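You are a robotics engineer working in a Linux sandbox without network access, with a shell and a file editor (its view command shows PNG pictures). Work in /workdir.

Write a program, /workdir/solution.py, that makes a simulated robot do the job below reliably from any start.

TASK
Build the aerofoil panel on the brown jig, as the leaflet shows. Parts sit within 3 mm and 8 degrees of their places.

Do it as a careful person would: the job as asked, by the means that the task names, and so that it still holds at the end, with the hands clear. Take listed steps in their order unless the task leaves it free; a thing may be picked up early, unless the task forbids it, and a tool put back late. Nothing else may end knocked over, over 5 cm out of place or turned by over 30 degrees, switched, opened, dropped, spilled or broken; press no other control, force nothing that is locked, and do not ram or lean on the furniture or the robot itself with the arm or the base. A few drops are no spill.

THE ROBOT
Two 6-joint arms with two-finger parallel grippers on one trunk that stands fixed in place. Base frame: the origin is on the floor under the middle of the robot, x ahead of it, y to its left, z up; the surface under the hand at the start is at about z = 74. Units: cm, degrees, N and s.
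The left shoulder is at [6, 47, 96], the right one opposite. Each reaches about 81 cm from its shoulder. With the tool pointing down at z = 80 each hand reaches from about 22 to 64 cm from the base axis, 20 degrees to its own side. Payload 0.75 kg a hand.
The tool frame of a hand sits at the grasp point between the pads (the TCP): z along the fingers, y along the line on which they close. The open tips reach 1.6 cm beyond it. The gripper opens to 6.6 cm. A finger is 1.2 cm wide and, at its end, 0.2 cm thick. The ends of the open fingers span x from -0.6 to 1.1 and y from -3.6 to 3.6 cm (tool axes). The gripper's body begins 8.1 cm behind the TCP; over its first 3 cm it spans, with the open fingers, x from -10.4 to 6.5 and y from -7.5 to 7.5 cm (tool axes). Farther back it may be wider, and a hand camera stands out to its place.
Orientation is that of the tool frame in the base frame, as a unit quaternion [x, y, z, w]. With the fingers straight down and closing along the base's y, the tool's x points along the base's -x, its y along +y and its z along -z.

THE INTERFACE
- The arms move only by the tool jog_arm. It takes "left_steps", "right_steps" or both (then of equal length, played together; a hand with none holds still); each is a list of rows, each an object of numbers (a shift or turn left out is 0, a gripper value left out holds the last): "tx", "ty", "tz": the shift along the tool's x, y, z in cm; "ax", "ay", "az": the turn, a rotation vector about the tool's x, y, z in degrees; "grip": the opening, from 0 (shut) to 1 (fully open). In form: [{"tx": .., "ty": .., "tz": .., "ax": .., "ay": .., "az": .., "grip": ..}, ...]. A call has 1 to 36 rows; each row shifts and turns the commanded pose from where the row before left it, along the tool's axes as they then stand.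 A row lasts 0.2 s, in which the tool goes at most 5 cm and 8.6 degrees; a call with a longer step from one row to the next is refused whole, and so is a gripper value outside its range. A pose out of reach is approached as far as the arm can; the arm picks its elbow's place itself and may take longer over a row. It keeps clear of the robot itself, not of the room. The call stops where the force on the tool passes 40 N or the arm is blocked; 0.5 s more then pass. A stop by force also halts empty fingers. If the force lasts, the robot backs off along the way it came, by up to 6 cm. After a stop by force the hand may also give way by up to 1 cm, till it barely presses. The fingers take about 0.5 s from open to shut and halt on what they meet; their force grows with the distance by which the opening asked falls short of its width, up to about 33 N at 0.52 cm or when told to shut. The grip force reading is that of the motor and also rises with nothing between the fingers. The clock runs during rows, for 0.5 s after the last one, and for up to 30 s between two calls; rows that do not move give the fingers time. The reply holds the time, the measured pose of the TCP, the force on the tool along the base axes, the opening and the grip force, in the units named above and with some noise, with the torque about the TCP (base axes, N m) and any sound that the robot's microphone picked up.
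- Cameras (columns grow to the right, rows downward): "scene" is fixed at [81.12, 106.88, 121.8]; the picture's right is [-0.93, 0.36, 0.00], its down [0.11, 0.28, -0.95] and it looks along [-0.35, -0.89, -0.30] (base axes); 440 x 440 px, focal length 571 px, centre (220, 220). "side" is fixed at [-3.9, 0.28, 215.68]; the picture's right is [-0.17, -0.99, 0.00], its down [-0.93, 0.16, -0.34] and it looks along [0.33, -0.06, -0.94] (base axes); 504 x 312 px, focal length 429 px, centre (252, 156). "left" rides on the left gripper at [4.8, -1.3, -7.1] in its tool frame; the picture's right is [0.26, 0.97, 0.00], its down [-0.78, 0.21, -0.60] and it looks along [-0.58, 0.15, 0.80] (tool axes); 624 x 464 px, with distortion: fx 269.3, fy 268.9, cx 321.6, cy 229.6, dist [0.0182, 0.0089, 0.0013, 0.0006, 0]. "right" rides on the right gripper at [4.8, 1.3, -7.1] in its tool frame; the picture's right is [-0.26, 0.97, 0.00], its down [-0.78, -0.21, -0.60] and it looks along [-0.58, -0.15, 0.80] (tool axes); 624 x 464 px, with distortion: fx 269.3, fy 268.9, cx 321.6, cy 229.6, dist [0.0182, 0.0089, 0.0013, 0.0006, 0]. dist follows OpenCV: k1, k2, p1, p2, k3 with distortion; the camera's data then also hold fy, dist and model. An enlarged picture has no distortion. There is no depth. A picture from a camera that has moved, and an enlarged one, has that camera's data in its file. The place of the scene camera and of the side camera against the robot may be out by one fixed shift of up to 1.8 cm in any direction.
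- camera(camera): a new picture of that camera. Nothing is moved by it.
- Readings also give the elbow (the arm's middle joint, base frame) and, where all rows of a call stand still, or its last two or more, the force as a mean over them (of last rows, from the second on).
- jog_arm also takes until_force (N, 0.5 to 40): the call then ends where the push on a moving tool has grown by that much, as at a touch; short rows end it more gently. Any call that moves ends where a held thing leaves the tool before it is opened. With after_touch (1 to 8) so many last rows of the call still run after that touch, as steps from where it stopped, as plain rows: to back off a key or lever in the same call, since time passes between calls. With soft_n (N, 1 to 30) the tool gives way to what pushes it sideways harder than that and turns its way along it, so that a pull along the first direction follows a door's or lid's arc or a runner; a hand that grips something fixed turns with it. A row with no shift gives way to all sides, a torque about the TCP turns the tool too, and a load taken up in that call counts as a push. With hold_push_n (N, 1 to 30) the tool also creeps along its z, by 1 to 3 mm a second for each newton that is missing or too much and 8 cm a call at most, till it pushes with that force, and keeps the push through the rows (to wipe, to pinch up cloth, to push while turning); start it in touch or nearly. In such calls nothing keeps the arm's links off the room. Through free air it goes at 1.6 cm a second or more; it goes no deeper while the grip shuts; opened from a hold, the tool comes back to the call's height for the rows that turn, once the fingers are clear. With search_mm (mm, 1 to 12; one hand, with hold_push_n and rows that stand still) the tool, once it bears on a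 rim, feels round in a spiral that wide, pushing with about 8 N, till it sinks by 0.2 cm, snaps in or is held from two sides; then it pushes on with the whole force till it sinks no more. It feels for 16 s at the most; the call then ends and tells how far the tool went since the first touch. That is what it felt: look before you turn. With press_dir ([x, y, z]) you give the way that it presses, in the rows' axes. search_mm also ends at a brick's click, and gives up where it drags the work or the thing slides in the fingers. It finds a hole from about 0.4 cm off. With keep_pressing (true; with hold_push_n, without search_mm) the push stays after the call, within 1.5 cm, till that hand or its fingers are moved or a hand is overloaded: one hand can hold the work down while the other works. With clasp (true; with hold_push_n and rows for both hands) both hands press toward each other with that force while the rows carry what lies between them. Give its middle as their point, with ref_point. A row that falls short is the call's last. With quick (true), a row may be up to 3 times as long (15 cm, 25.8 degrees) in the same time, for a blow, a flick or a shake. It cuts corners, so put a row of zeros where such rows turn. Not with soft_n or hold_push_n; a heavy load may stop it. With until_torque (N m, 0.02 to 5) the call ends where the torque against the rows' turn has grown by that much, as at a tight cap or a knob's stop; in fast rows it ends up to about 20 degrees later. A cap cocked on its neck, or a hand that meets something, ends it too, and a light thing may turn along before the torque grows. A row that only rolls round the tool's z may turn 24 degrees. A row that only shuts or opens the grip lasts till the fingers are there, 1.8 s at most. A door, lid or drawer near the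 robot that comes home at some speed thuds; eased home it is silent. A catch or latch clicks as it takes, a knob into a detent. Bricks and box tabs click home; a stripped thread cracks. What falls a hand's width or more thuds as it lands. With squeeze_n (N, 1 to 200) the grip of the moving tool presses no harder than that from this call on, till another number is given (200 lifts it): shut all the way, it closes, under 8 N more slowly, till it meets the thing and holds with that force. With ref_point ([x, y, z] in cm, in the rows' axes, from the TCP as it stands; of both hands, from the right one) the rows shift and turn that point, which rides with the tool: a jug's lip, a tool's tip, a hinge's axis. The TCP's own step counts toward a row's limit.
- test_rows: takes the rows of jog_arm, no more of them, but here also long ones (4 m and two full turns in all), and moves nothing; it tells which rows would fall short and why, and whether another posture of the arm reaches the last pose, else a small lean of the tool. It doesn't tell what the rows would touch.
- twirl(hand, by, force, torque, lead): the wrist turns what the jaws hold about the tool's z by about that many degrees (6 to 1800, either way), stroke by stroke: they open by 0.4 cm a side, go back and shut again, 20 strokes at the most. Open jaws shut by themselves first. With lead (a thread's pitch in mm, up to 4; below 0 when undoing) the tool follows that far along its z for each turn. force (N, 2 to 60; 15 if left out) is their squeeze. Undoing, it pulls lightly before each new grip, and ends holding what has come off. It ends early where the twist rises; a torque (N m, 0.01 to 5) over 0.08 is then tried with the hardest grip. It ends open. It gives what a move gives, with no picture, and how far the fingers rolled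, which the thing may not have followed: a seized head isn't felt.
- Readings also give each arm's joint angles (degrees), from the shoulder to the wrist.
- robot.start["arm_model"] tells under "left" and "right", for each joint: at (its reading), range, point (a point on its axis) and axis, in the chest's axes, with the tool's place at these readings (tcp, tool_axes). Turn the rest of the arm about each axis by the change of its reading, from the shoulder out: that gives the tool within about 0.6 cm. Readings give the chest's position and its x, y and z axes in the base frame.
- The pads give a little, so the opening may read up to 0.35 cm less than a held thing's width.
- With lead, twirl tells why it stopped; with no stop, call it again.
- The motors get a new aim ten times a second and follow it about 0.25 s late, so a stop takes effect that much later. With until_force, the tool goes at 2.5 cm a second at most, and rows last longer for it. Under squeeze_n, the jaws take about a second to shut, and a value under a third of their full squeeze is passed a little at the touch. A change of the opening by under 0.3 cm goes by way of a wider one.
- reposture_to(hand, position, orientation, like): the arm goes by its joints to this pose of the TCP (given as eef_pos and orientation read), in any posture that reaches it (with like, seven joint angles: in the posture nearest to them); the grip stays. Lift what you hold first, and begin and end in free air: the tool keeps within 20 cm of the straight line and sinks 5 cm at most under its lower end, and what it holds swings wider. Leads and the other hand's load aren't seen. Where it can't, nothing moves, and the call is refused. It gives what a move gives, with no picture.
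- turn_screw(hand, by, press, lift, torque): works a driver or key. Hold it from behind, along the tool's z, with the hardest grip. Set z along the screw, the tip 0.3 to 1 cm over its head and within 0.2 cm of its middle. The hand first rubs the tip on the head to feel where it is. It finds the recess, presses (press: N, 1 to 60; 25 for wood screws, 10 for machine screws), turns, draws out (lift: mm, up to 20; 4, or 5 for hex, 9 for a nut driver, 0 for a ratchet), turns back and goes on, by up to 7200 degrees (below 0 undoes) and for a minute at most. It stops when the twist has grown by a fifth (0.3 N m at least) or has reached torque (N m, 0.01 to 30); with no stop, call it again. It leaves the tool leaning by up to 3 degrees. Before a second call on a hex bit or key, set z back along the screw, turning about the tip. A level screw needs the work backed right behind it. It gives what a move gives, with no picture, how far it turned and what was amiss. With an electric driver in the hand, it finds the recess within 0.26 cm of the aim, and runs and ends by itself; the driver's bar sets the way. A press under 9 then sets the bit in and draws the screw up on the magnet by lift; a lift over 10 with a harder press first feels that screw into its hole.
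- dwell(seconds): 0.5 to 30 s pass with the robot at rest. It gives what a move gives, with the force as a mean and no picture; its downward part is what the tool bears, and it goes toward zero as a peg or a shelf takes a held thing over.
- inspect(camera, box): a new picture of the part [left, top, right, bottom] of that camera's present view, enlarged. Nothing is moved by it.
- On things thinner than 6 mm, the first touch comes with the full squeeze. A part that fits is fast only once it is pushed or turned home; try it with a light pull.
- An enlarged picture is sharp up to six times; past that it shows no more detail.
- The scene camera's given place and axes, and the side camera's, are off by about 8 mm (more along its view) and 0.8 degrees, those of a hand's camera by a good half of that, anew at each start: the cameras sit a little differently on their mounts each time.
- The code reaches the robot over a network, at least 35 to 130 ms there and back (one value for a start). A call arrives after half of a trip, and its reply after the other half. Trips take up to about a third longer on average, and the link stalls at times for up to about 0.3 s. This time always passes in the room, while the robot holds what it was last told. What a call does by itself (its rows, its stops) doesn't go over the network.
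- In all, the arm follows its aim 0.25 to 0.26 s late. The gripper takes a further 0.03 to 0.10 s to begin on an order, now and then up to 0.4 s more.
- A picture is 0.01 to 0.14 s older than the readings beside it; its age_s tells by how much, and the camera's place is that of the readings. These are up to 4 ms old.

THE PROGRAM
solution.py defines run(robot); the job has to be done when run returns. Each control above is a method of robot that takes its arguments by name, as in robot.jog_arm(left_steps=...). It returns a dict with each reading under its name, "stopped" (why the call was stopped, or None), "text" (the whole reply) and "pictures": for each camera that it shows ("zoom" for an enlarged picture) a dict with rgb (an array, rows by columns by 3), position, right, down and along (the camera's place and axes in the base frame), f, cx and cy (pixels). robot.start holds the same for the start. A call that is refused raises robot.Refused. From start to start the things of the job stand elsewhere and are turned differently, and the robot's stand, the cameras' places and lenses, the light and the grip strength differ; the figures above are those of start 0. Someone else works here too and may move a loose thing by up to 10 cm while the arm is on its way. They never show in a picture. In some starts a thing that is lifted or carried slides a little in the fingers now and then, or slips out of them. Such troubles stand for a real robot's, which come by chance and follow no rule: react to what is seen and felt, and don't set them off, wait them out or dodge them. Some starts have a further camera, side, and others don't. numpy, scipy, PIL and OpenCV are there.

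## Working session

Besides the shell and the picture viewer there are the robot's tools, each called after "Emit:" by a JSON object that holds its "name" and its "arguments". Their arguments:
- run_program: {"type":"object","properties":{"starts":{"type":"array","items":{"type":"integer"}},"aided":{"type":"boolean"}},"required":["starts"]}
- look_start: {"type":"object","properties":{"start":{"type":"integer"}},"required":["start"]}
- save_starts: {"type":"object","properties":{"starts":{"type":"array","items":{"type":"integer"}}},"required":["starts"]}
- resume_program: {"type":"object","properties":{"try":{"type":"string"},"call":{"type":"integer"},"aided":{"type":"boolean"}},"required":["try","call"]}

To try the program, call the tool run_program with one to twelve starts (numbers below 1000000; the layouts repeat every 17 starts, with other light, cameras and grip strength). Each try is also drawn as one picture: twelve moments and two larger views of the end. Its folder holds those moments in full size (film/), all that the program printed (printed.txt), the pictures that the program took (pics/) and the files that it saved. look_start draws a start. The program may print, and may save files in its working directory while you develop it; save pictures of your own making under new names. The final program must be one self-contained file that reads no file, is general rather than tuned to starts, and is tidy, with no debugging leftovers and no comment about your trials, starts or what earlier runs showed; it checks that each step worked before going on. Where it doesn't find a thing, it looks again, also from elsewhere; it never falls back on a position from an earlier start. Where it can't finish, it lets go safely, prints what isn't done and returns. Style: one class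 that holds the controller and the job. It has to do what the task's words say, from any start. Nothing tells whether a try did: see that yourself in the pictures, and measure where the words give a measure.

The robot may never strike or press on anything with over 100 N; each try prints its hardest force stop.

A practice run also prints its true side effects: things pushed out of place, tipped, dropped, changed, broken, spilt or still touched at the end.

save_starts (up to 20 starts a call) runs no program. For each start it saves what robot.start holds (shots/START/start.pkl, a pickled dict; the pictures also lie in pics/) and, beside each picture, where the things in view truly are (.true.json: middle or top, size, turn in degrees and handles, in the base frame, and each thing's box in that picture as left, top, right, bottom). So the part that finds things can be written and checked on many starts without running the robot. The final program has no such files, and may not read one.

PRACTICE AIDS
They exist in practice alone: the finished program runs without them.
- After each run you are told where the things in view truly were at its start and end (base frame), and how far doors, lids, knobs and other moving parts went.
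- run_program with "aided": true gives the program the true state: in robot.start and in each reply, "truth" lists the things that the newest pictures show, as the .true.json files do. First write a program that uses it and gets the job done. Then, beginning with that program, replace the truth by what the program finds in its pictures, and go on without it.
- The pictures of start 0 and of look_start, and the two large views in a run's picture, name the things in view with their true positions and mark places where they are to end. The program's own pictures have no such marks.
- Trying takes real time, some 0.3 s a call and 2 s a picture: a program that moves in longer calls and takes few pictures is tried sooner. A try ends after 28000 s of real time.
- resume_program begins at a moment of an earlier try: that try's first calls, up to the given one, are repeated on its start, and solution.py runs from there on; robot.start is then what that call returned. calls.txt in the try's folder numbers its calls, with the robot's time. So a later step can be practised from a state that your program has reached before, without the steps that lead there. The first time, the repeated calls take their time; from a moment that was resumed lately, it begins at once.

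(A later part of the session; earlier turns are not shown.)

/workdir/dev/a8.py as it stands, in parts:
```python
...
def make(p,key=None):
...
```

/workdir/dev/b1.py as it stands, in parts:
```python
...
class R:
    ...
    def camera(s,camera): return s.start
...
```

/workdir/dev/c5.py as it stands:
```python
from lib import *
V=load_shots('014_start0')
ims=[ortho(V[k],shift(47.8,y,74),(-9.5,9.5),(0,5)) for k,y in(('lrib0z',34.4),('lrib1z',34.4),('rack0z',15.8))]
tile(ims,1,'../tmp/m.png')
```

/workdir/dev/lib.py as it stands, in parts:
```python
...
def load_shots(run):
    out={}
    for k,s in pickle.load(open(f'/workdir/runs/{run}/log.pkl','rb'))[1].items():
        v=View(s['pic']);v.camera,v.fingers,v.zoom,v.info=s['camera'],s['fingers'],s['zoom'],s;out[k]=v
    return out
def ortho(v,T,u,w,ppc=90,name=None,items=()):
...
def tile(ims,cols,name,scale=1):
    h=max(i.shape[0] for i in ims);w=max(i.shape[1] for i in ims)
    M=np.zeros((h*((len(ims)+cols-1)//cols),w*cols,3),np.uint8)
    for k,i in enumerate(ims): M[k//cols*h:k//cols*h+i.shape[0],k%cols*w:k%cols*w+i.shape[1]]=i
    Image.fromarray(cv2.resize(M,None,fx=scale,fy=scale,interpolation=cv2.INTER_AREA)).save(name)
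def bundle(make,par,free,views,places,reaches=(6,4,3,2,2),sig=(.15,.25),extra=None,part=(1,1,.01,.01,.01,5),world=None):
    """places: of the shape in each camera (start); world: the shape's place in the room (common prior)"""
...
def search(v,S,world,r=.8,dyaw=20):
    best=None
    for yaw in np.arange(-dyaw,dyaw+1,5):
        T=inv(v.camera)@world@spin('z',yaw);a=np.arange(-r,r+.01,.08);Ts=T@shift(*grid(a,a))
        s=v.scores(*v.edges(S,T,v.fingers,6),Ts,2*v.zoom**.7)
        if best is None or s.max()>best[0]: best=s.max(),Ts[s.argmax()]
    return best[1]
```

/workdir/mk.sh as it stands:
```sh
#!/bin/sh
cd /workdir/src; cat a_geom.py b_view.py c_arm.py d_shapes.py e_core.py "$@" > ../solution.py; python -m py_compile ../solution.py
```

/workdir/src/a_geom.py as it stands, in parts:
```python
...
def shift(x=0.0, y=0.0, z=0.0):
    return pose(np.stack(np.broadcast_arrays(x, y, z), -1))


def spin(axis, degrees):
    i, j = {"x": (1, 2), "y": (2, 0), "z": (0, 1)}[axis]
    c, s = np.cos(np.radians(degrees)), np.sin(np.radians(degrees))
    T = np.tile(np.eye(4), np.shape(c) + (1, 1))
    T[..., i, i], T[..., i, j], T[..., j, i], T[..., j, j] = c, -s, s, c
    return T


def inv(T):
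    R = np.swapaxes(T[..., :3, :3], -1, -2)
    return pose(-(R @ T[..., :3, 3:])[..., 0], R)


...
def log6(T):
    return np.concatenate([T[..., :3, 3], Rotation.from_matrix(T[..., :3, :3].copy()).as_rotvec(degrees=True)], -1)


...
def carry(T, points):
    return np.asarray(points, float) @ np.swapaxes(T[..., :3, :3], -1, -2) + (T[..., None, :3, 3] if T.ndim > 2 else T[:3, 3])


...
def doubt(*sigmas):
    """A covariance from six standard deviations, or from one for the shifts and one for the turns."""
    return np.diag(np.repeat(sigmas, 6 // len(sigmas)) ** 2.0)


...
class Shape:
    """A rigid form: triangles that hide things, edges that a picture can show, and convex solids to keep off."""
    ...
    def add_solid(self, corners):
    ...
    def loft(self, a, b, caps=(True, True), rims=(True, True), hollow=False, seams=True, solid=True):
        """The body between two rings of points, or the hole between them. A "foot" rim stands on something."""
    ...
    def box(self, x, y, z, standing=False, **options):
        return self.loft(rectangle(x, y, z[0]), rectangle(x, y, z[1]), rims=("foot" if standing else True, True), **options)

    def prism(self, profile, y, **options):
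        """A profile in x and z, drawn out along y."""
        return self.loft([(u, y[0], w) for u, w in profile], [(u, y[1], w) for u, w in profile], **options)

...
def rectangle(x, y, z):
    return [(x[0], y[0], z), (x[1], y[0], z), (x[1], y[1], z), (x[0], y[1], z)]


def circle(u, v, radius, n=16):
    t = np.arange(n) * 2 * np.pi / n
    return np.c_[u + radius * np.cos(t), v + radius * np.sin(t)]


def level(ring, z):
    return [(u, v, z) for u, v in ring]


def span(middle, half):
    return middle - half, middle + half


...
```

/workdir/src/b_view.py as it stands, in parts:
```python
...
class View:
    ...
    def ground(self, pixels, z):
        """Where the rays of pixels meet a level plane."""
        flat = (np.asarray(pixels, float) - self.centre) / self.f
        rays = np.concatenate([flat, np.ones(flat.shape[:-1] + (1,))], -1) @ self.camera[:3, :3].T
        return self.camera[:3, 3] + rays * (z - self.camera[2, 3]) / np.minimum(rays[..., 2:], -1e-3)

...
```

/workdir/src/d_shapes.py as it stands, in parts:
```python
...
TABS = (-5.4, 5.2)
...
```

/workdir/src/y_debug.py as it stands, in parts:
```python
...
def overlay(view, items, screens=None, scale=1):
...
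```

View /workdir/tmp/m.png

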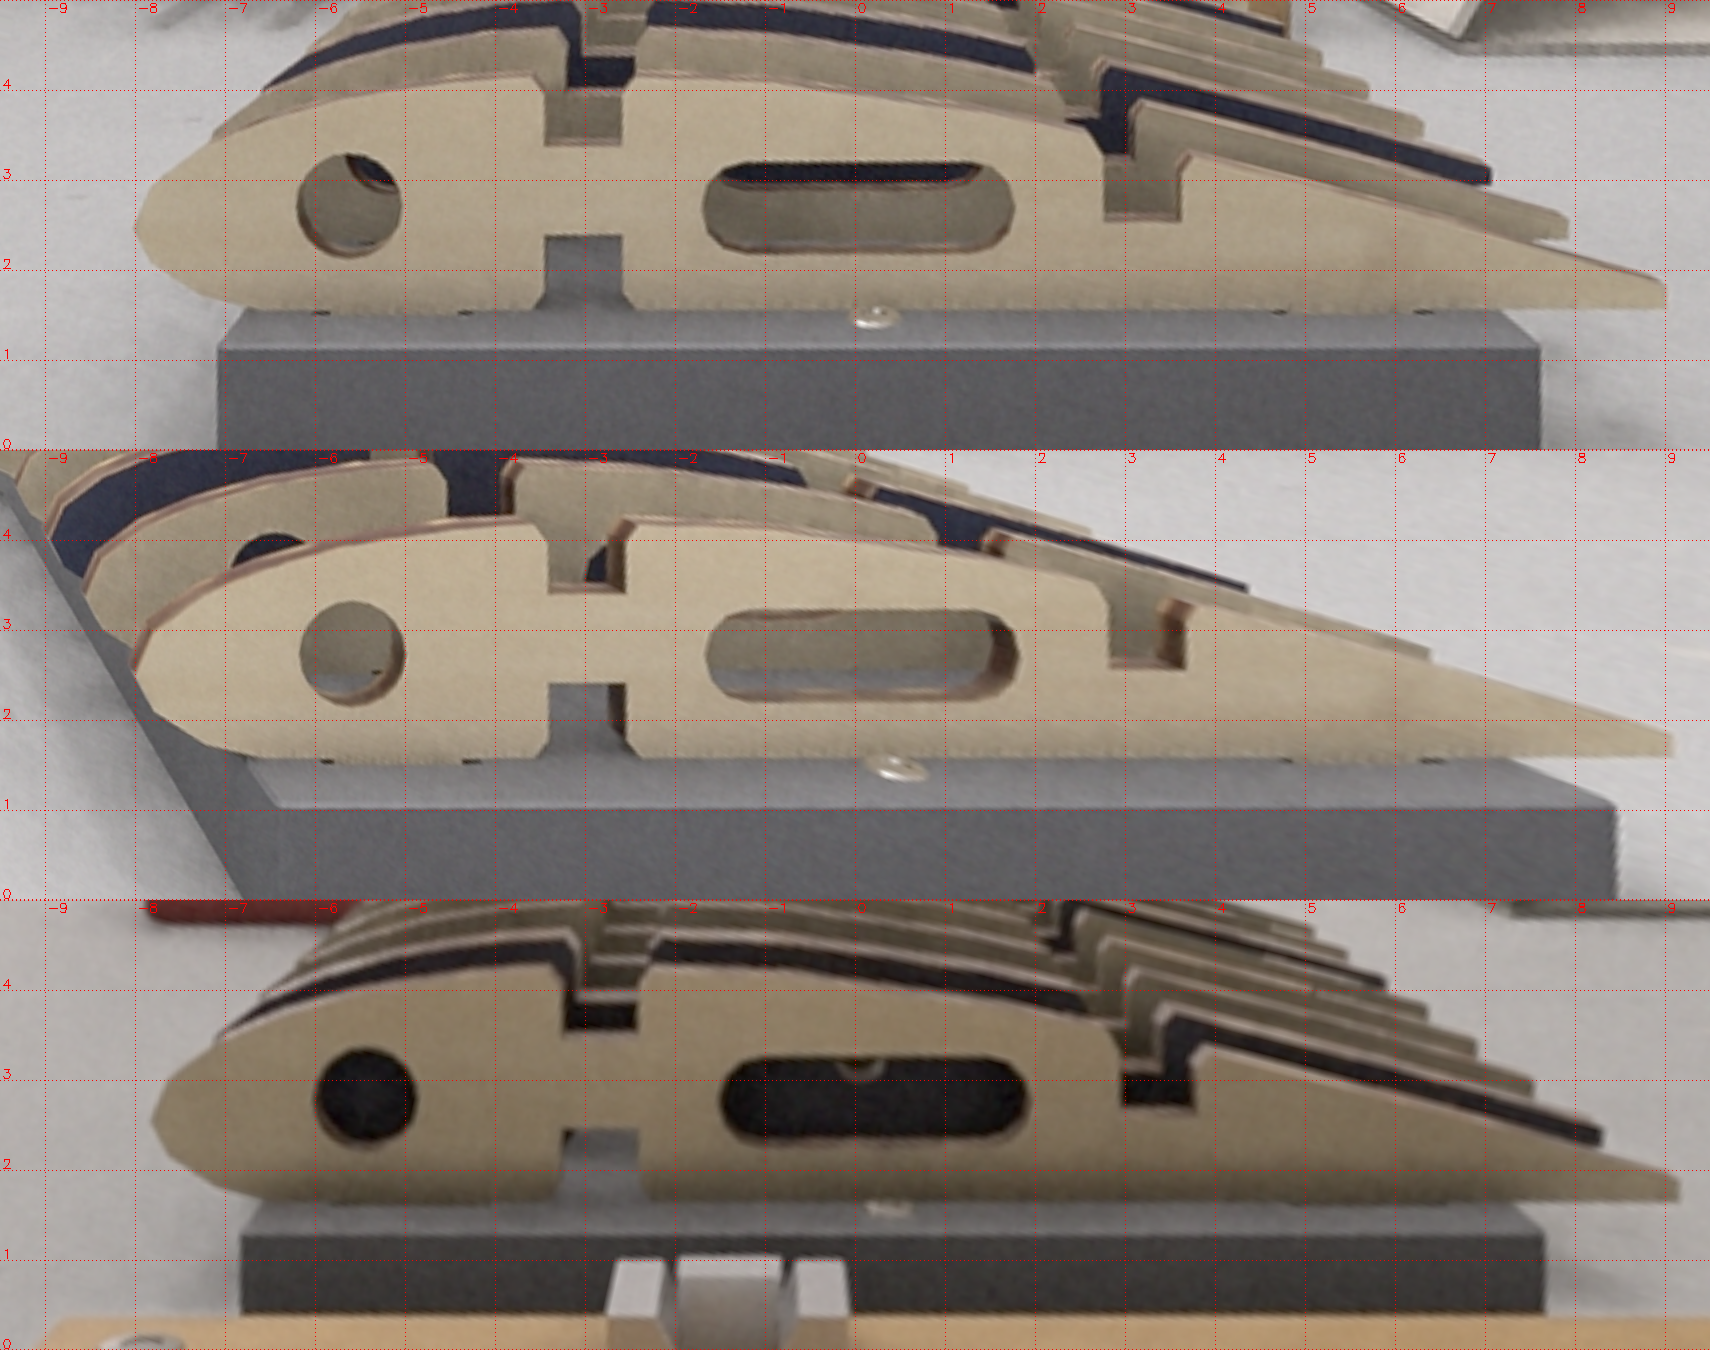

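```bash
cd /workdir/dev; cat > c6.py <<'E'
from lib import *
V=load_shots('014_start0')
def prof(p): return [(p['xr'],p['ch']),(p['xr'],p['h']),(p['u4x'],p['u4']),(p['u3x'],p['u3']),(p['u2x'],p['u2']),(p['u1x'],p['u1']),(p['x0'],p['z0']),(p['l1x'],p['l1']),(p['l2x'],p['l2']),(p['l3x'],0),(p['xr']-p['ch'],0)]
P0=dict(xr=2.25,h=2.6,ch=.1,u4x=.75,u4=2.47,u3x=-.55,u3=2.2,u2x=-1.45,u2=1.85,u1x=-2.1,u1=1.38,x0=-2.25,z0=.93,l1x=-2.05,l1=.55,l2x=-1.45,l2=.15,l3x=-.65,w=2.05)
def foam(p): return Shape().prism(prof(p),span(0,p['w']))
def pitot(p):
    S=foam(p); S.box((p['f0'],p['f1']),span(0,p['fw']),(2.3,p['fh']),rims=(False,True)) if 0 else S.loft(rectangle((p['f0'],p['f1']),span(0,p['fw']),2.3),rectangle((p['f0'],p['f1']),span(0,p['fw']),p['fh']),rims=(False,True))
    c=circle(0,p['tz'],p['tr'],10)
    return S.loft([(p['t0'],*u) for u in c],[(p['f0'],*u) for u in c],rims=(True,False))
def tray(p):
    S=Shape().loft(rectangle(span(0,p['a']),span(0,p['b']),p['c']),rectangle(span(0,p['a']),span(0,p['b']),p['h']),caps=(False,False))
    return S.loft(rectangle(span(0,p['ha']),span(0,p['hb']),p['h']-p['d']),rectangle(span(0,p['ha']+p['e']),span(0,p['hb']+p['e']),p['h']),caps=(False,False),hollow=True)
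def servo(p):
    S=Shape().box(span(0,p['a']),span(0,p['b']),(0,p['h'])).box(span(0,p['a']),span(0,p['fl']),(p['f0'],p['f1']))
    S.loft(level(circle(0,p['y'],p['r0']),p['h']),level(circle(0,p['y'],p['r0']),p['h1']),rims=('foot',True))
    return S.loft(level(circle(0,p['y'],p['r']),p['d0']),level(circle(0,p['y'],p['r']),p['d1']))
ims=[]
def go(make,par,free,names,world,extra=None,yaws=(0,)):
    vs=[V[n] for n in names];S=make(par)
    T=search(vs[0],S,world,1.0,30);world=vs[0].camera@T;print(log6(world))
    pl=[search(v,S,world,.4,0) for v in vs]
    par,pl,world=bundle(make,par,free,vs,pl,world=world,extra=extra)
    ims.extend(overlay(v,[(make(par),T)]) for v,T in zip(vs,pl));return par,world
par,w=go(foam,P0,[k for k in P0 if k not in('xr',)],['foam2z','foam1z','foam3z','foam4z'],shift(57.2,-36.3,74)@spin('z',99+90))
pp=dict(par,f0=-.3,f1=1.3,fw=.3,fh=4.7,tz=4.4,tr=.17,t0=-3.3)
go(pitot,pp,'ch h w f0 f1 fw fh tz tr t0'.split(),['pitot2z','pitot0z','pitot4z','pitot5z'],shift(41,-46.5,74)@spin('z',60))
go(tray,dict(a=1.8,b=2.05,c=.1,h=1.4,ha=.65,hb=1.2,d=.2,e=.12),'a b c h ha hb d e'.split(),['tray0','tray0z','tray2z','tray4z'],shift(45.5,-32,74)@spin('z',95))
go(servo,dict(a=.6,b=1.15,h=2.25,fl=1.6,f0=1.6,f1=1.8,y=.55,r0=.58,h1=2.65,r=.6,d0=2.8,d1=3.),'a b h fl f0 f1 y r0 h1 r d0 d1'.split(),['servo1z','servo0z','servo3z'],shift(60.6,-19,74)@spin('z',180),extra=carry(V['servo1z'].info['jig'],Shape().box(span(0,9.5),span(0,19),(-1.85,0)).triangles))
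tile(ims,4,'../tmp/m.png',.72)
E
python c6.py
```

```text
[  57.84  -36.     74.     -0.     -0.   -171.  ]
h=2.483(0.01) ch=-0.044(0.01) u4x=0.731(0.07) u4=2.352(0.02) u3x=-0.575(0.06) u3=2.060(0.02) u2x=-1.566(0.03) u2=1.662(0.02) u1x=-2.217(0.02) u1=1.013(0.02) x0=-2.218(0.02) z0=1.006(0.02) l1x=-2.254(0.02) l1=0.505(0.02) l2x=-1.498(0.06) l2=0.109(0.02) l3x=-0.840(0.09) w=2.043
[547 0.91 0.16] [504 0.91 0.15] [491 0.73 0.17] [327 0.99 0.08] [  57.78  -36.17   74.1     0.08    0.15 -170.5 ]
[[-0.06 -0.21  0.03 -0.57  0.15 -0.04]
 [ 0.04  0.12  0.01  0.12  0.16  0.11]
 [ 0.03  0.06  0.08 -0.2  -0.05  0.01]
 [-0.    0.02  0.15  0.06  0.18 -0.08]]
[ 41.98 -46.98  74.    -0.    -0.    40.  ]
ch=0.434(0.02) h=2.717(0.01) w=2.037 f0=-0.529 f1=1.219 fw=0.207 fh=4.764 tz=4.435 tr=0.197 t0=-3.569(0.01)
[677 0.48 0.26] [838 0.27 0.29] [836 0.39 0.29] [673 0.25 0.27] [ 42.5  -47.38  74.04   0.07  -0.07  37.89]
[[-0.06 -0.22 -0.19 -0.04 -0.26 -0.06]
 [-0.18  0.16  0.13  0.24  0.05  0.12]
 [ 0.14 -0.12 -0.14 -0.15 -0.66 -0.41]
 [ 0.09  0.18  0.04  0.14  0.31  0.36]]
[ 45.84 -33.08  74.     0.    -0.    80.  ]
a=1.904(0.01) b=1.899(0.01) c=0.373(0.12) h=1.415(0.11) ha=0.631 hb=1.251(0.01) d=0.040(0.01) e=0.038(1.00)
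[260 0.35 0.14] [558 0.36 0.07] [624 0.21 0.13] [485 0.32 0.07] [ 45.67 -33.1   74.    -0.1    0.08  93.46]
[[-0.15 -0.09 -0.11  0.01 -0.06  0.07]
 [-0.16 -0.08 -0.1  -0.12 -0.12  0.08]
 [ 0.26  0.11  0.16  0.04  0.86 -0.14]
 [ 0.05  0.06  0.05  0.01  0.04 -0.  ]]
[ 60.   -18.72  74.    -0.     0.   180.  ]
a=0.593 b=1.147(0.01) h=2.331(0.15) fl=1.590(0.02) f0=1.630(0.16) f1=1.836(0.16) y=0.559 r0=0.577 h1=2.703(0.15) r=0.570 d0=2.908(0.15) d1=3.081(0.14)
[439 0.95 0.20] [463 0.95 0.18] [492 0.88 0.19] [ 59.97 -18.79  73.99  -0.11  -0.04 179.73]
[[-0.03 -0.05 -0.12 -0.24  0.42 -0.02]
 [ 0.04 -0.    0.06  0.12  0.06 -0.07]
 [-0.01  0.06  0.06 -0.13 -0.08  0.09]]
```

View /workdir/tmp/m.png

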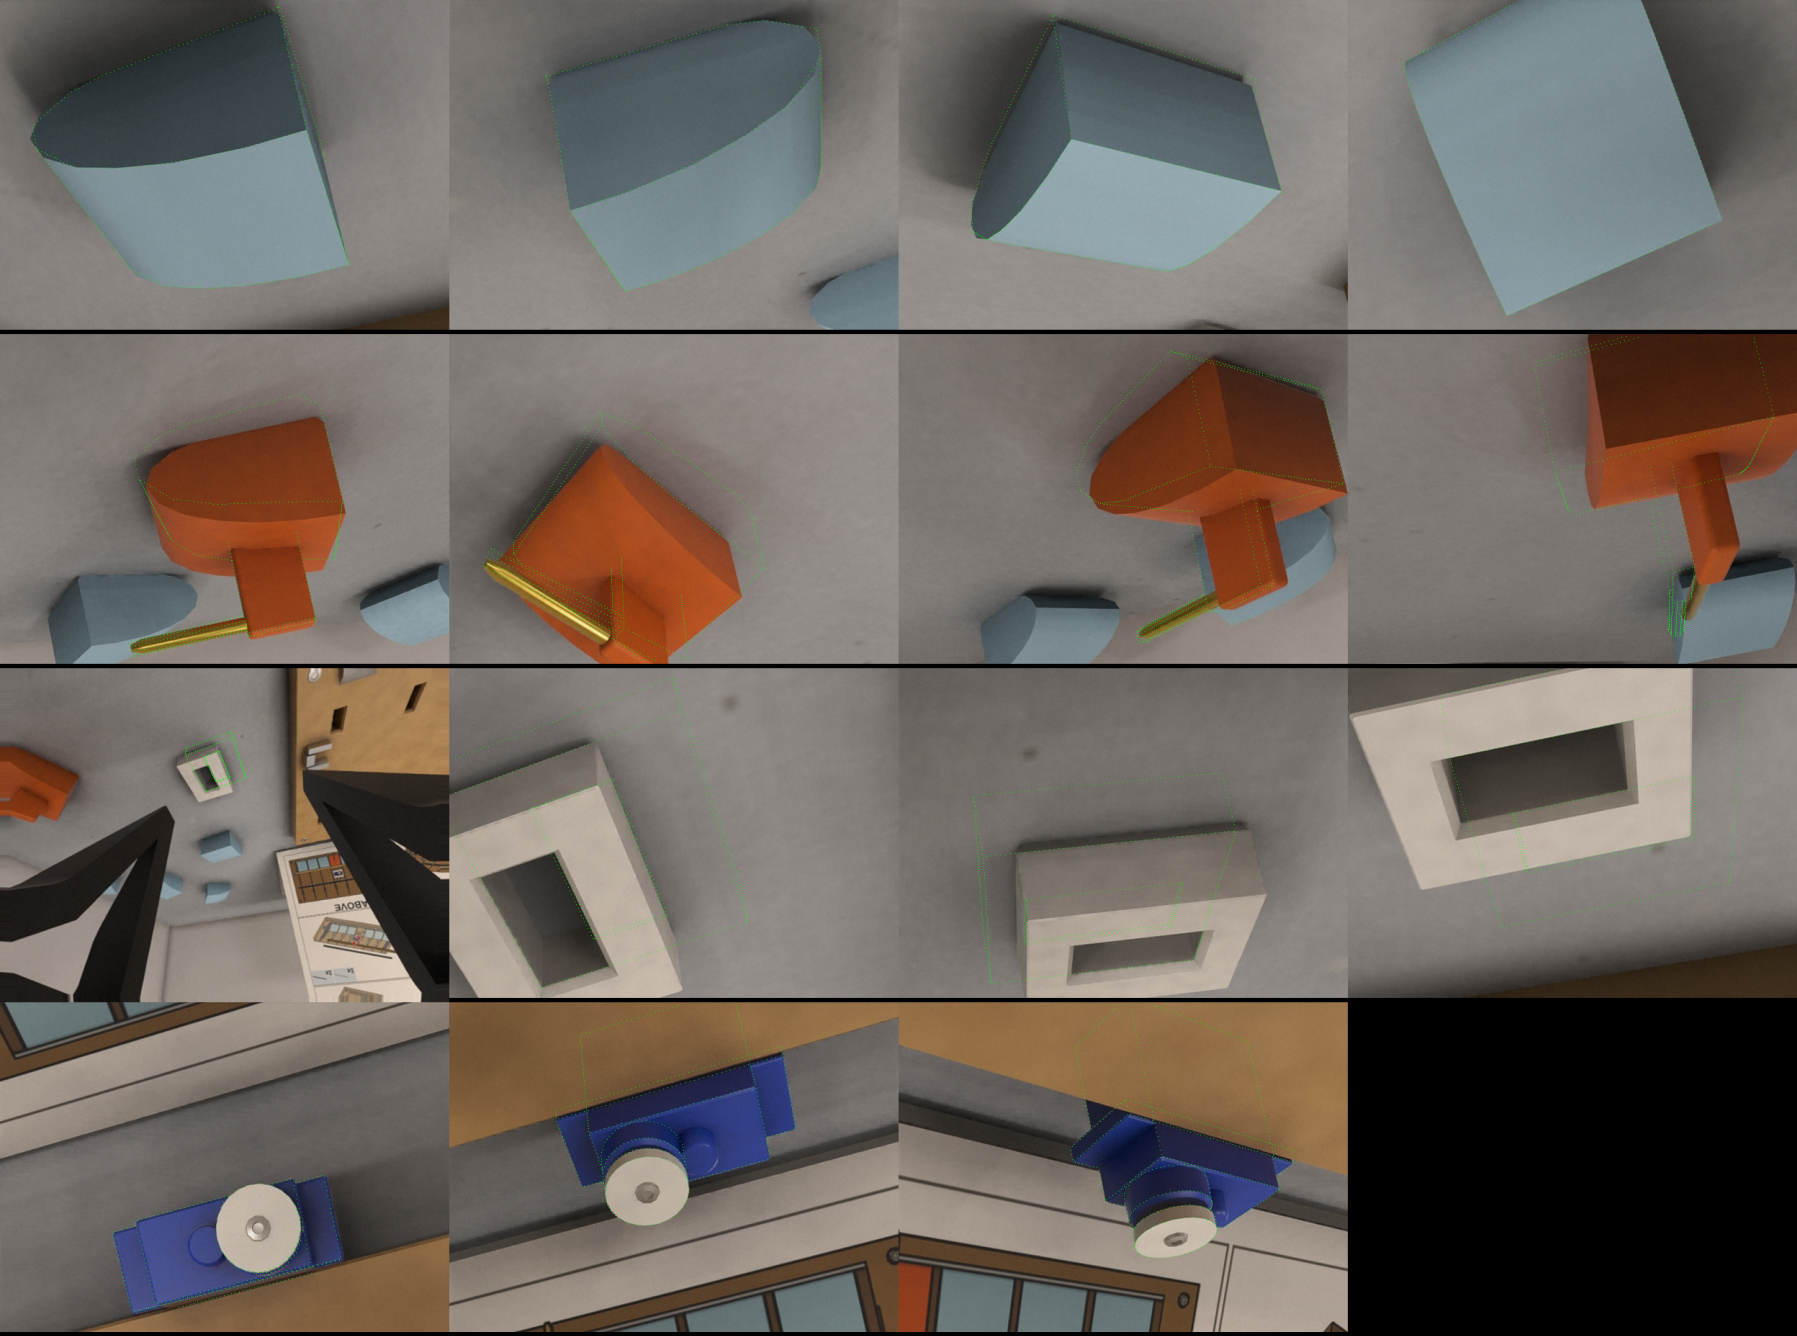

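```bash
cd /workdir/dev; python - <<'E'
s=open('c6.py').read()
s=s[:s.index('par,w=go(foam')]
s=s.replace("T=search(vs[0],S,world,1.0,30)","T=search(vs[0],S,world,1.6,30)")
s+='''
par=dict(xr=2.25,h=2.58,ch=.15,u4x=.73,u4=2.45,u3x=-.57,u3=2.16,u2x=-1.56,u2=1.76,u1x=-2.12,u1=1.3,x0=-2.25,z0=.93,l1x=-2.1,l1=.55,l2x=-1.5,l2=.15,l3x=-.7,w=2.05)
pp=dict(par,f0=-.3,f1=1.3,fw=.3,fh=4.7,tz=4.4,tr=.17,t0=-3.3)
p,w=go(pitot,pp,'ch h w u4 u3 u2 u1 x0 l1 l2 f0 f1 fw fh tz tr t0'.split(),['pitot4z','pitot2z','pitot0z','pitot5z'],shift(41.5,-46.5,74)@spin('z',45))
p,wt=go(tray,dict(a=1.8,b=2.05,c=.2,h=1.4,ha=.65,hb=1.2,d=.2,e=.12),'a b c h ha hb d e'.split(),['tray0','tray0z','tray2z','tray4z','tray1z'],shift(46,-31.8,74)@spin('z',95))
ims.append(ortho(V['pitot2z'],w@shift(y=2.05*np.sign((inv(w)@V['pitot2z'].camera)[1,3])),(-3,3),(-1,3.5),100))
ims.append(ortho(V['foam2z'],shift(57.72,-36.17,74.1)@spin('z',-170.5)@shift(y=2.05+.2*0),(-3,3),(-1,3.5),100))
ims.append(ortho(V['tray2z'],wt@spin('z',90)@shift(y=-1.8),(-3,3),(-1,3.5),100))
tile(ims,4,'../tmp/m.png',.72)
'''
open('c7.py','w').write(s)
E
python c7.py
```

```text
[ 42.72 -47.65  74.    -0.    -0.    30.  ]
ch=0.103 h=2.523 w=2.056 u4=2.393 u3=2.105 u2=1.703(0.01) u1=1.275(0.02) x0=-2.293(0.02) l1=0.436(0.02) l2=0.109(0.01) f0=-0.449 f1=1.270 fw=0.276 fh=4.524(0.02) tz=4.253(0.01) tr=0.099 t0=-3.367(0.02)
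[721 0.82 0.21] [667 0.89 0.20] [692 0.70 0.21] [631 0.68 0.21] [ 42.83 -48.07  74.01  -0.02  -0.03  31.67]
[[-0.12 -0.11 -0.03  0.05  0.17 -0.14]
 [ 0.03 -0.12  0.02  0.05 -0.13  0.03]
 [ 0.08  0.08  0.07  0.31  0.03 -0.07]
 [ 0.01  0.15  0.03  0.05  0.03  0.19]]
[ 46.54 -33.36  74.    -0.     0.    95.  ]
a=1.840(0.01) b=2.119(0.01) c=-0.096(0.11) h=1.203(0.11) ha=0.531 hb=1.339 d=-0.116 e=0.202(1.00)
[266 0.42 0.13] [550 0.39 0.10] [580 0.43 0.12] [427 0.65 0.06] [336 0.52 0.18] [ 46.57 -33.43  74.     0.1   -0.08  93.49]
[[ 0.12 -0.14 -0.06  0.03 -0.    0.02]
 [ 0.12 -0.12 -0.05  0.13  0.09 -0.03]
 [-0.13  0.06  0.05 -0.05 -0.32  0.07]
 [-0.36  0.09  0.07  0.03 -0.1  -0.03]
 [ 0.25  0.11 -0.01 -0.02 -0.06 -0.03]]
```

View /workdir/tmp/m.png

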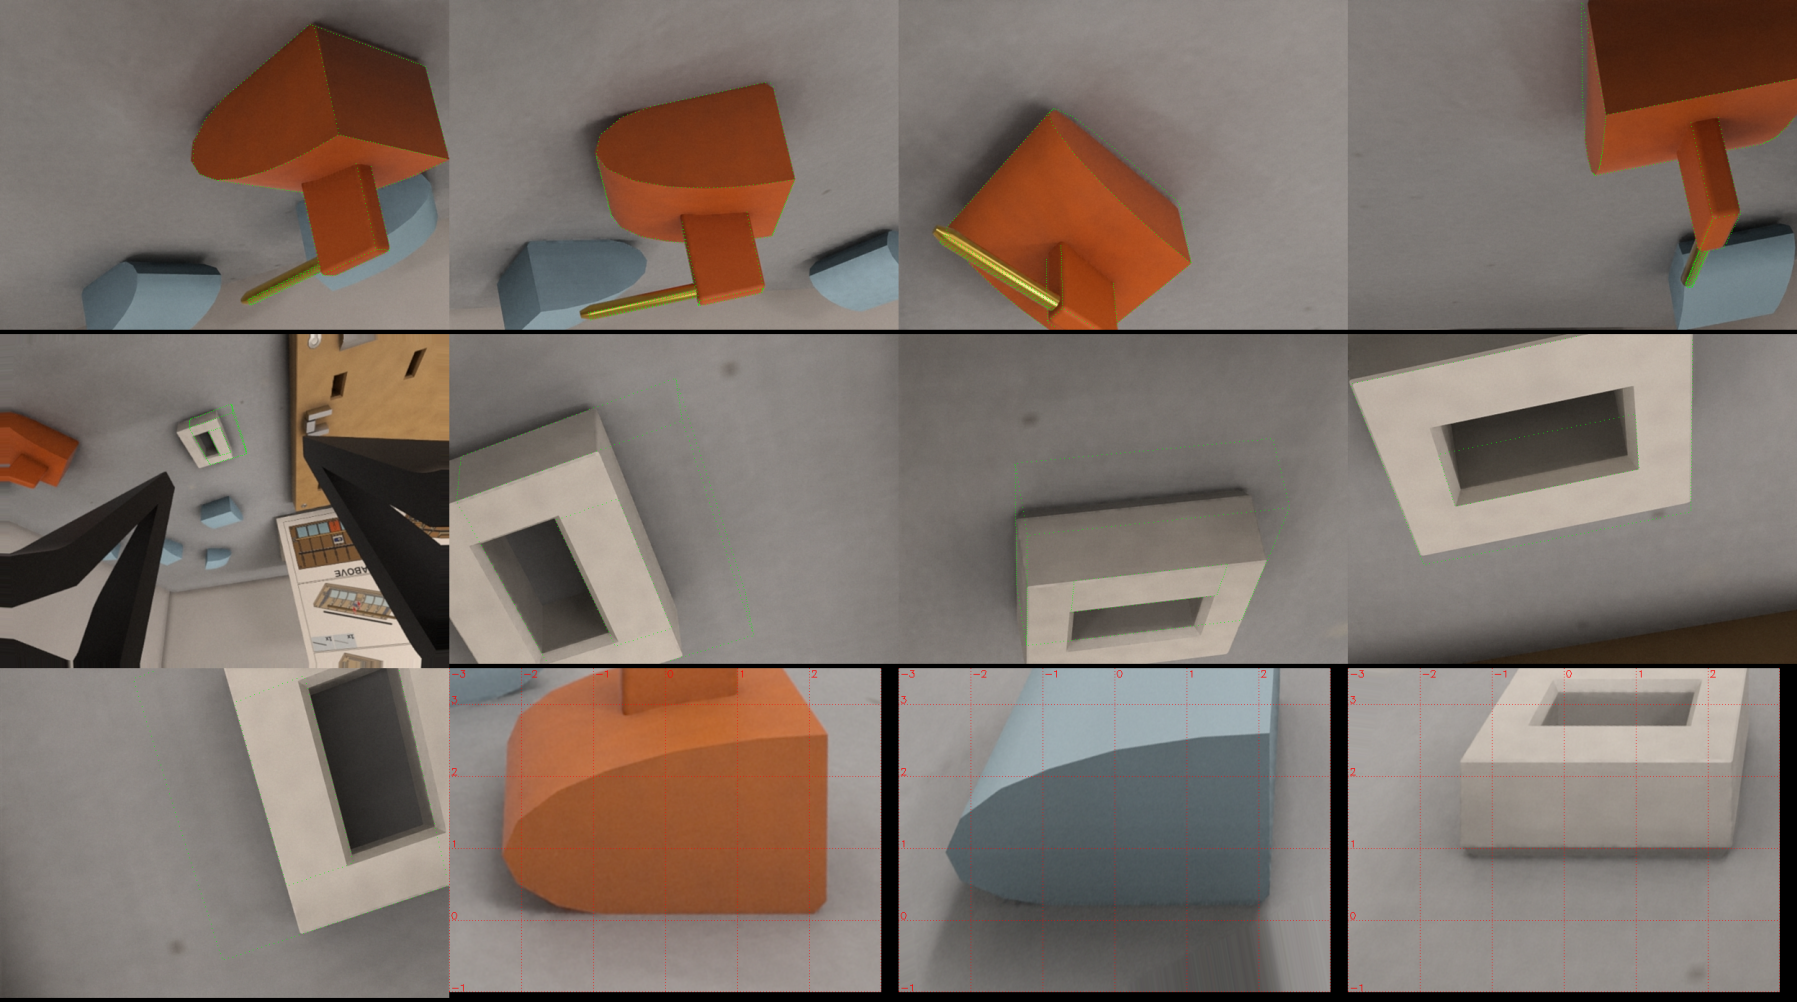

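```bash
cd /workdir/dev; python - <<'E'
s=open('c6.py').read()
s=s[:s.index('par,w=go(foam')]
s=s.replace("T=search(vs[0],S,world,1.0,30)","T=search(vs[0],S,world,.3,5)")
s+='''
c=V['tray4z'].ground(np.array([[1431,428],[1635,386],[1639,469],[1455,506],[1351,383],[1690,502],[1421,555]])/.72-np.array([1347,334])/.72,75.4);print(c,np.linalg.norm(c-np.roll(c,1,0),axis=1))
m=c[:4].mean(0)
p,wt=go(tray,dict(a=1.6,b=2.05,c=.15,h=1.4,ha=.65,hb=1.2,d=.2,e=.12),'a b c h ha hb d e'.split(),['tray4z','tray0','tray0z','tray2z','tray1z'],shift(m[0],m[1],74)@spin('z',93.5))
ims.append(ortho(V['tray2z'],wt@spin('z',90)@shift(y=-p['a']),(-3,3),(-1,3.5),100))
for k in('stand0z','stand1z','stand3z'): ims.append(ortho(V[k],shift(32,-16,75.2)@spin('x',-90),(-6,6),(-4.5,4.5),50))
tile(ims,3,'../tmp/m.png',.72)
'''
open('c7.py','w').write(s)
E
python c7.py
```

```text
[[ 47.86 -34.74  75.4 ]
 [ 45.19 -34.89  75.4 ]
 [ 45.11 -33.36  75.4 ]
 [ 47.79 -33.2   75.4 ]
 [ 48.67 -35.65  75.4 ]
 [ 44.32 -32.46  75.4 ]
 [ 48.47 -32.23  75.4 ]] [2.58 2.67 1.54 2.68 2.6  5.39 4.16]
[ 46.47 -34.03  74.    -0.    -0.    93.5 ]
a=1.671 b=2.022(0.01) c=0.293(0.11) h=1.560(0.11) ha=0.622 hb=1.166 d=0.154 e=0.127
[559 0.99 0.10] [329 0.84 0.17] [565 0.92 0.13] [577 0.90 0.15] [377 0.58 0.16] [ 46.4  -34.36  74.    -0.01   0.02  93.47]
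[[-0.08 -0.12  0.16  0.    0.31 -0.02]
 [-0.03  0.05  0.2  -0.04  0.02 -0.  ]
 [-0.02  0.08  0.24 -0.09 -0.09  0.03]
 [ 0.09  0.    0.1   0.04  0.34 -0.02]
 [ 0.04 -0.02 -0.7   0.   -0.08  0.01]]
```

View /workdir/tmp/m.png

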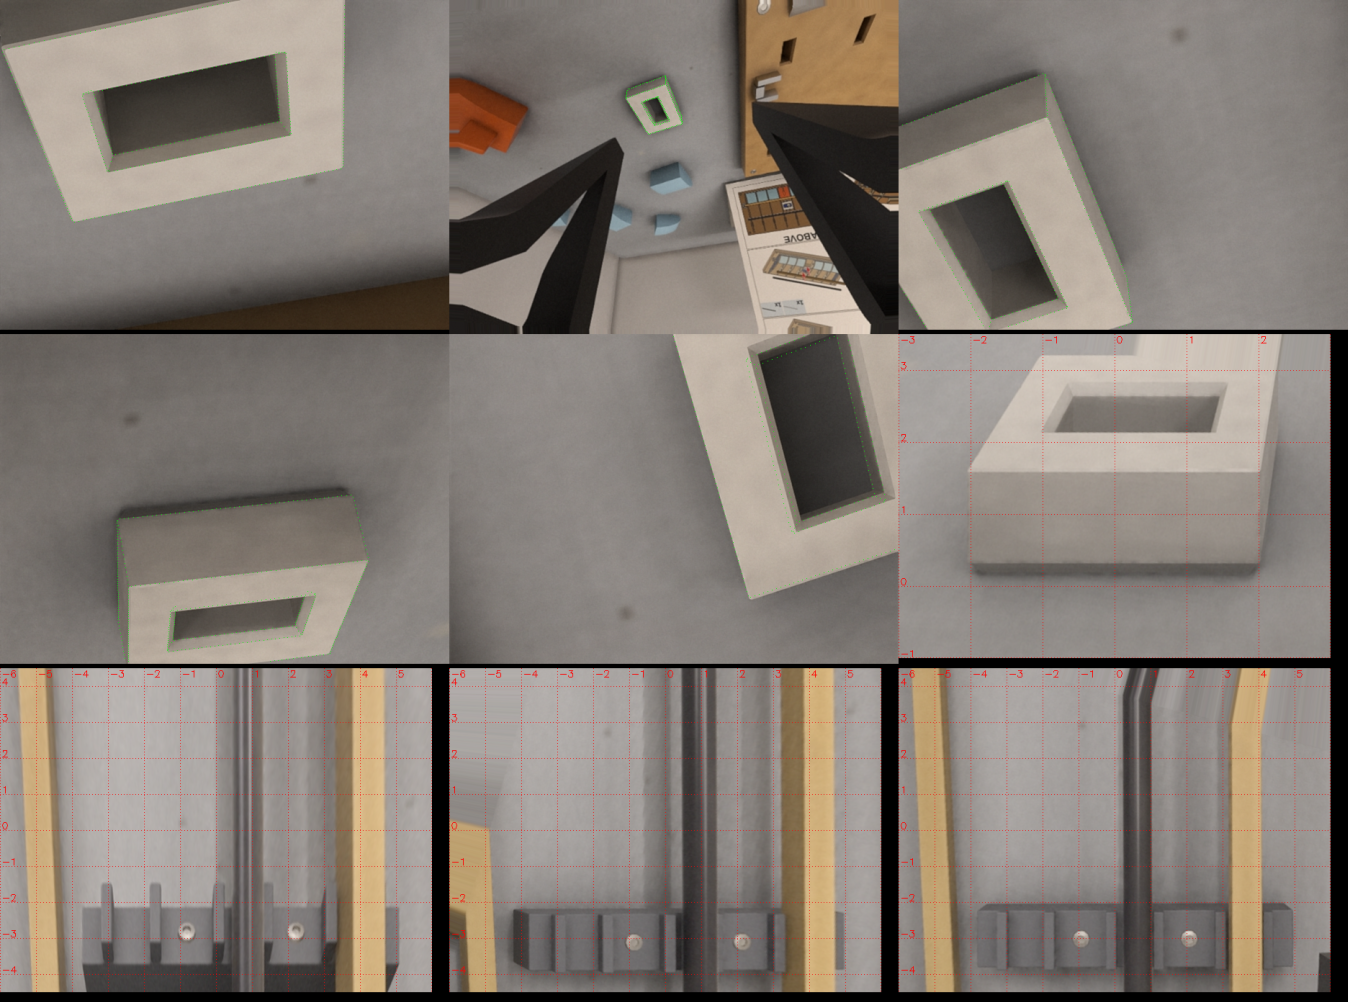

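```bash
cd /workdir/src; python - <<'E'
s=open('d_shapes.py').read()
s+='''

NOSE = [(-3.87, 2.59), (-4.77, 2.55), (-5.9, 2.37), (-6.87, 2.08), (-7.49, 1.83), (-8.07, 1.4), (-8.27, 0.93), (-8.07, 0.52),
        (-7.49, 0.16), (-6.75, 0)]


def rib(half, holes):
    def tab(x):
        return [(x - 0.71, 0), (x - 0.71, -0.95), (x - 0.56, -1.1), (x + 0.56, -1.1), (x + 0.71, -0.95), (x + 0.71, 0)]

    profile = (NOSE + tab(TABS[0]) + [(-3.87, 0), (-3.72, 0.15), (-3.72, 0.8), (-2.86, 0.8), (-2.86, 0.15), (-2.71, 0)] + tab(TABS[1])
               + [(8.73, 0), (8.73, 0.28), (6.2, 1.02), (3.51, 1.7), (3.36, 1.56), (3.36, 0.98), (2.5, 0.98), (2.5, 1.8), (2.35, 1.96),
                  (0.7, 2.24), (-1.0, 2.46), (-2.71, 2.58), (-2.86, 2.43), (-2.86, 1.8), (-3.72, 1.8), (-3.72, 2.44)])
    shape = Shape().prism(profile, span(0, half))
    ring = circle(0, 0, 1, 14)
    for x, z, radius, length in holes:
        shape.prism(ring * radius + [x, z] + np.sign(ring[:, :1]) * [length, 0], span(0, half), caps=(False, False), hollow=True, seams=False)
    return shape


def nose_block():
    """Its origin lies 6 cm before the jig's."""
    profile = [(2.08, 0), (2.23, 0.15), (2.23, 2.59)] + [(x + 6, z) for x, z in NOSE[1:]]
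    return Shape().prism([(x, max(z, 0.12)) for x, z in profile], span(0, 2.05)).add_solid(rectangle((-0.8, 2.1), span(0, 1.9), 0) + [(0, 0, 1)])


def pitot():
    shape = nose_block().loft(rectangle((-0.46, 1.25), span(0, 0.29), 2.3), rectangle((-0.46, 1.25), span(0, 0.29), 4.58), rims=(False, True))
    ring = circle(0, 4.3, 0.15, 12)
    return shape.loft([(-3.45, *p) for p in ring], [(-0.46, *p) for p in ring], rims=(False, False))


def tray():
    shape = Shape().box(span(0, 1.69), span(0, 2.04), (0.25, 1.55), caps=(False, False))
    shape.add_solid(rectangle(span(0, 1.55), span(0, 1.9), 0) + [(0, 0, 1)])
    shape.loft(rectangle(span(0, 0.63), span(0, 1.19), 1.39), rectangle(span(0, 0.77), span(0, 1.33), 1.55), caps=(False, False), hollow=True)
    return shape.loft(rectangle(span(0, 0.77), span(0, 1.33), 1.549), rectangle(span(0, 1.69), span(0, 2.04), 1.55),
                      caps=(False, False), rims=(False, False), seams=False, solid=False)


def servo():
    shape = Shape().box(span(0, 0.595), span(0, 1.15), (0, 2.28)).box(span(0, 0.595), span(0, 1.59), (1.58, 1.79))
    ring = circle(0, 0.56, 0.575)
    return shape.loft(level(ring, 2.28), level(ring, 2.66), rims=("foot", True)).loft(level(ring, 2.86), level(ring, 3.03))


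def spar():
    return Shape().box(span(0, 0.4), span(0, 17.6), span(0, 0.4))


def tube():
    return Shape().prism(circle(0, 0, 0.4, 24), span(0, 17.6))


def rack():
    """Its origin is the middle of its top."""
    return Shape().box(span(0, 7.0), span(0, 10.4), (-1.6, 0), True)
'''
open('d_shapes.py','w').write(s)
E
cd ../dev; cat > c8.py <<'E'
from lib import *
V=load_shots('014_start0')
PLY=rib(.2,[(-5.89,1.16,.58,0),(-.23,1.13,.51,1.22)]);END=rib(.3,[(-.3,1.55,.25,0)])
ims=[]
def fit(v,S,W,sp=doubt(.3,.5),r=(6,4,2,2),scr=None):
    T,c,sh,n=v.fit(S,inv(v.camera)@W,sp,v.fingers if scr is None else np.r_[v.fingers,scr],r);print(log6(v.camera@T),round(sh,2),n);return T
for k in('lrib0z','lrib1z'):
    v=V[k];Tr=fit(v,rack(),shift(48.1,25.1,75.6));T=fit(v,PLY,shift(48.1,34.2,75.6),scr=carry(Tr,rack().triangles))
    ims.append(overlay(v,[(PLY,T),(rack(),Tr)],scale=1.4))
for k in('lrack0','lrack1'):
    v=V[k];S=Shape()
    for i in range(8):
        r=END if i in(1,5) else PLY
        S.edges=np.r_[S.edges,r.edges+np.array([[0,-9.1+2.6*i,0]]*2+[[0,0,0]]*2)];S.sharp=np.r_[S.sharp,r.sharp];S.triangles=np.r_[S.triangles,r.triangles+[0,-9.1+2.6*i,0]]
    r=rack();S.edges=np.r_[S.edges,r.edges];S.sharp=np.r_[S.sharp,r.sharp];S.triangles=np.r_[S.triangles,r.triangles]
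    T=fit(v,S,shift(48.2,25.1,75.6));ims.append(overlay(v,[(S,T)],scale=1.4))
tile(ims,2,'../tmp/m.png')
for k in('tray4z','tray0','tray0z','tray2z','tray1z'): fit(V[k],tray(),shift(46.4,-34.36,74.1)@spin('z',93.5))
for k in('foam1z','foam2z','foam3z','foam4z'): fit(V[k],nose_block(),shift(57.78,-36.17,74)@spin('z',-170.5))
for k in('pitot0z','pitot2z','pitot4z','pitot5z'): fit(V[k],pitot(),shift(42.83,-48.07,74)@spin('z',31.7))
E
python c8.py
```

```text
[48.13 25.03 75.62 -0.61 -0.47  1.1 ] 0.72 262
[48.06 34.2  75.56  0.42  0.06 -0.28] 0.96 394
[48.06 24.98 75.51 -0.08 -0.08 -0.03] 0.73 302
[48.05 34.29 75.62  0.42  0.03 -0.25] 0.94 408
[48.12 25.08 75.59 -0.03  0.36  0.12] 0.82 1725
[48.12 25.11 75.59  0.11  0.33  0.12] 0.83 1498
[ 46.52 -34.32  74.07   0.56  -0.25  93.53] 0.88 323
[ 46.47 -34.43  74.04  -0.2   -0.01  93.48] 0.87 189
[ 46.45 -34.43  74.06  -0.03  -0.16  93.51] 0.91 345
[ 46.45 -34.47  74.01  -0.28   0.29  93.49] 0.96 362
[ 46.48 -34.35  74.09   0.23   0.01  93.51] 0.97 236
[  57.74  -36.29   73.99    0.49    0.13 -170.36] 0.99 289
[  57.81  -36.11   74.09    0.38    0.38 -170.63] 0.9 259
[  57.95  -36.01   73.86    0.49    1.53 -170.08] 0.9 292
[  57.76  -36.2    74.06    0.53   -0.03 -170.56] 1.0 167
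[ 42.84 -47.94  74.03   0.29  -0.19  31.59] 0.79 265
[ 42.79 -47.99  74.02   0.08  -0.13  31.79] 0.89 309
[ 42.8  -48.08  73.94   0.1    0.07  31.35] 0.89 343
[ 42.75 -47.94  73.95  -0.03  -0.19  31.79] 0.83 282
```

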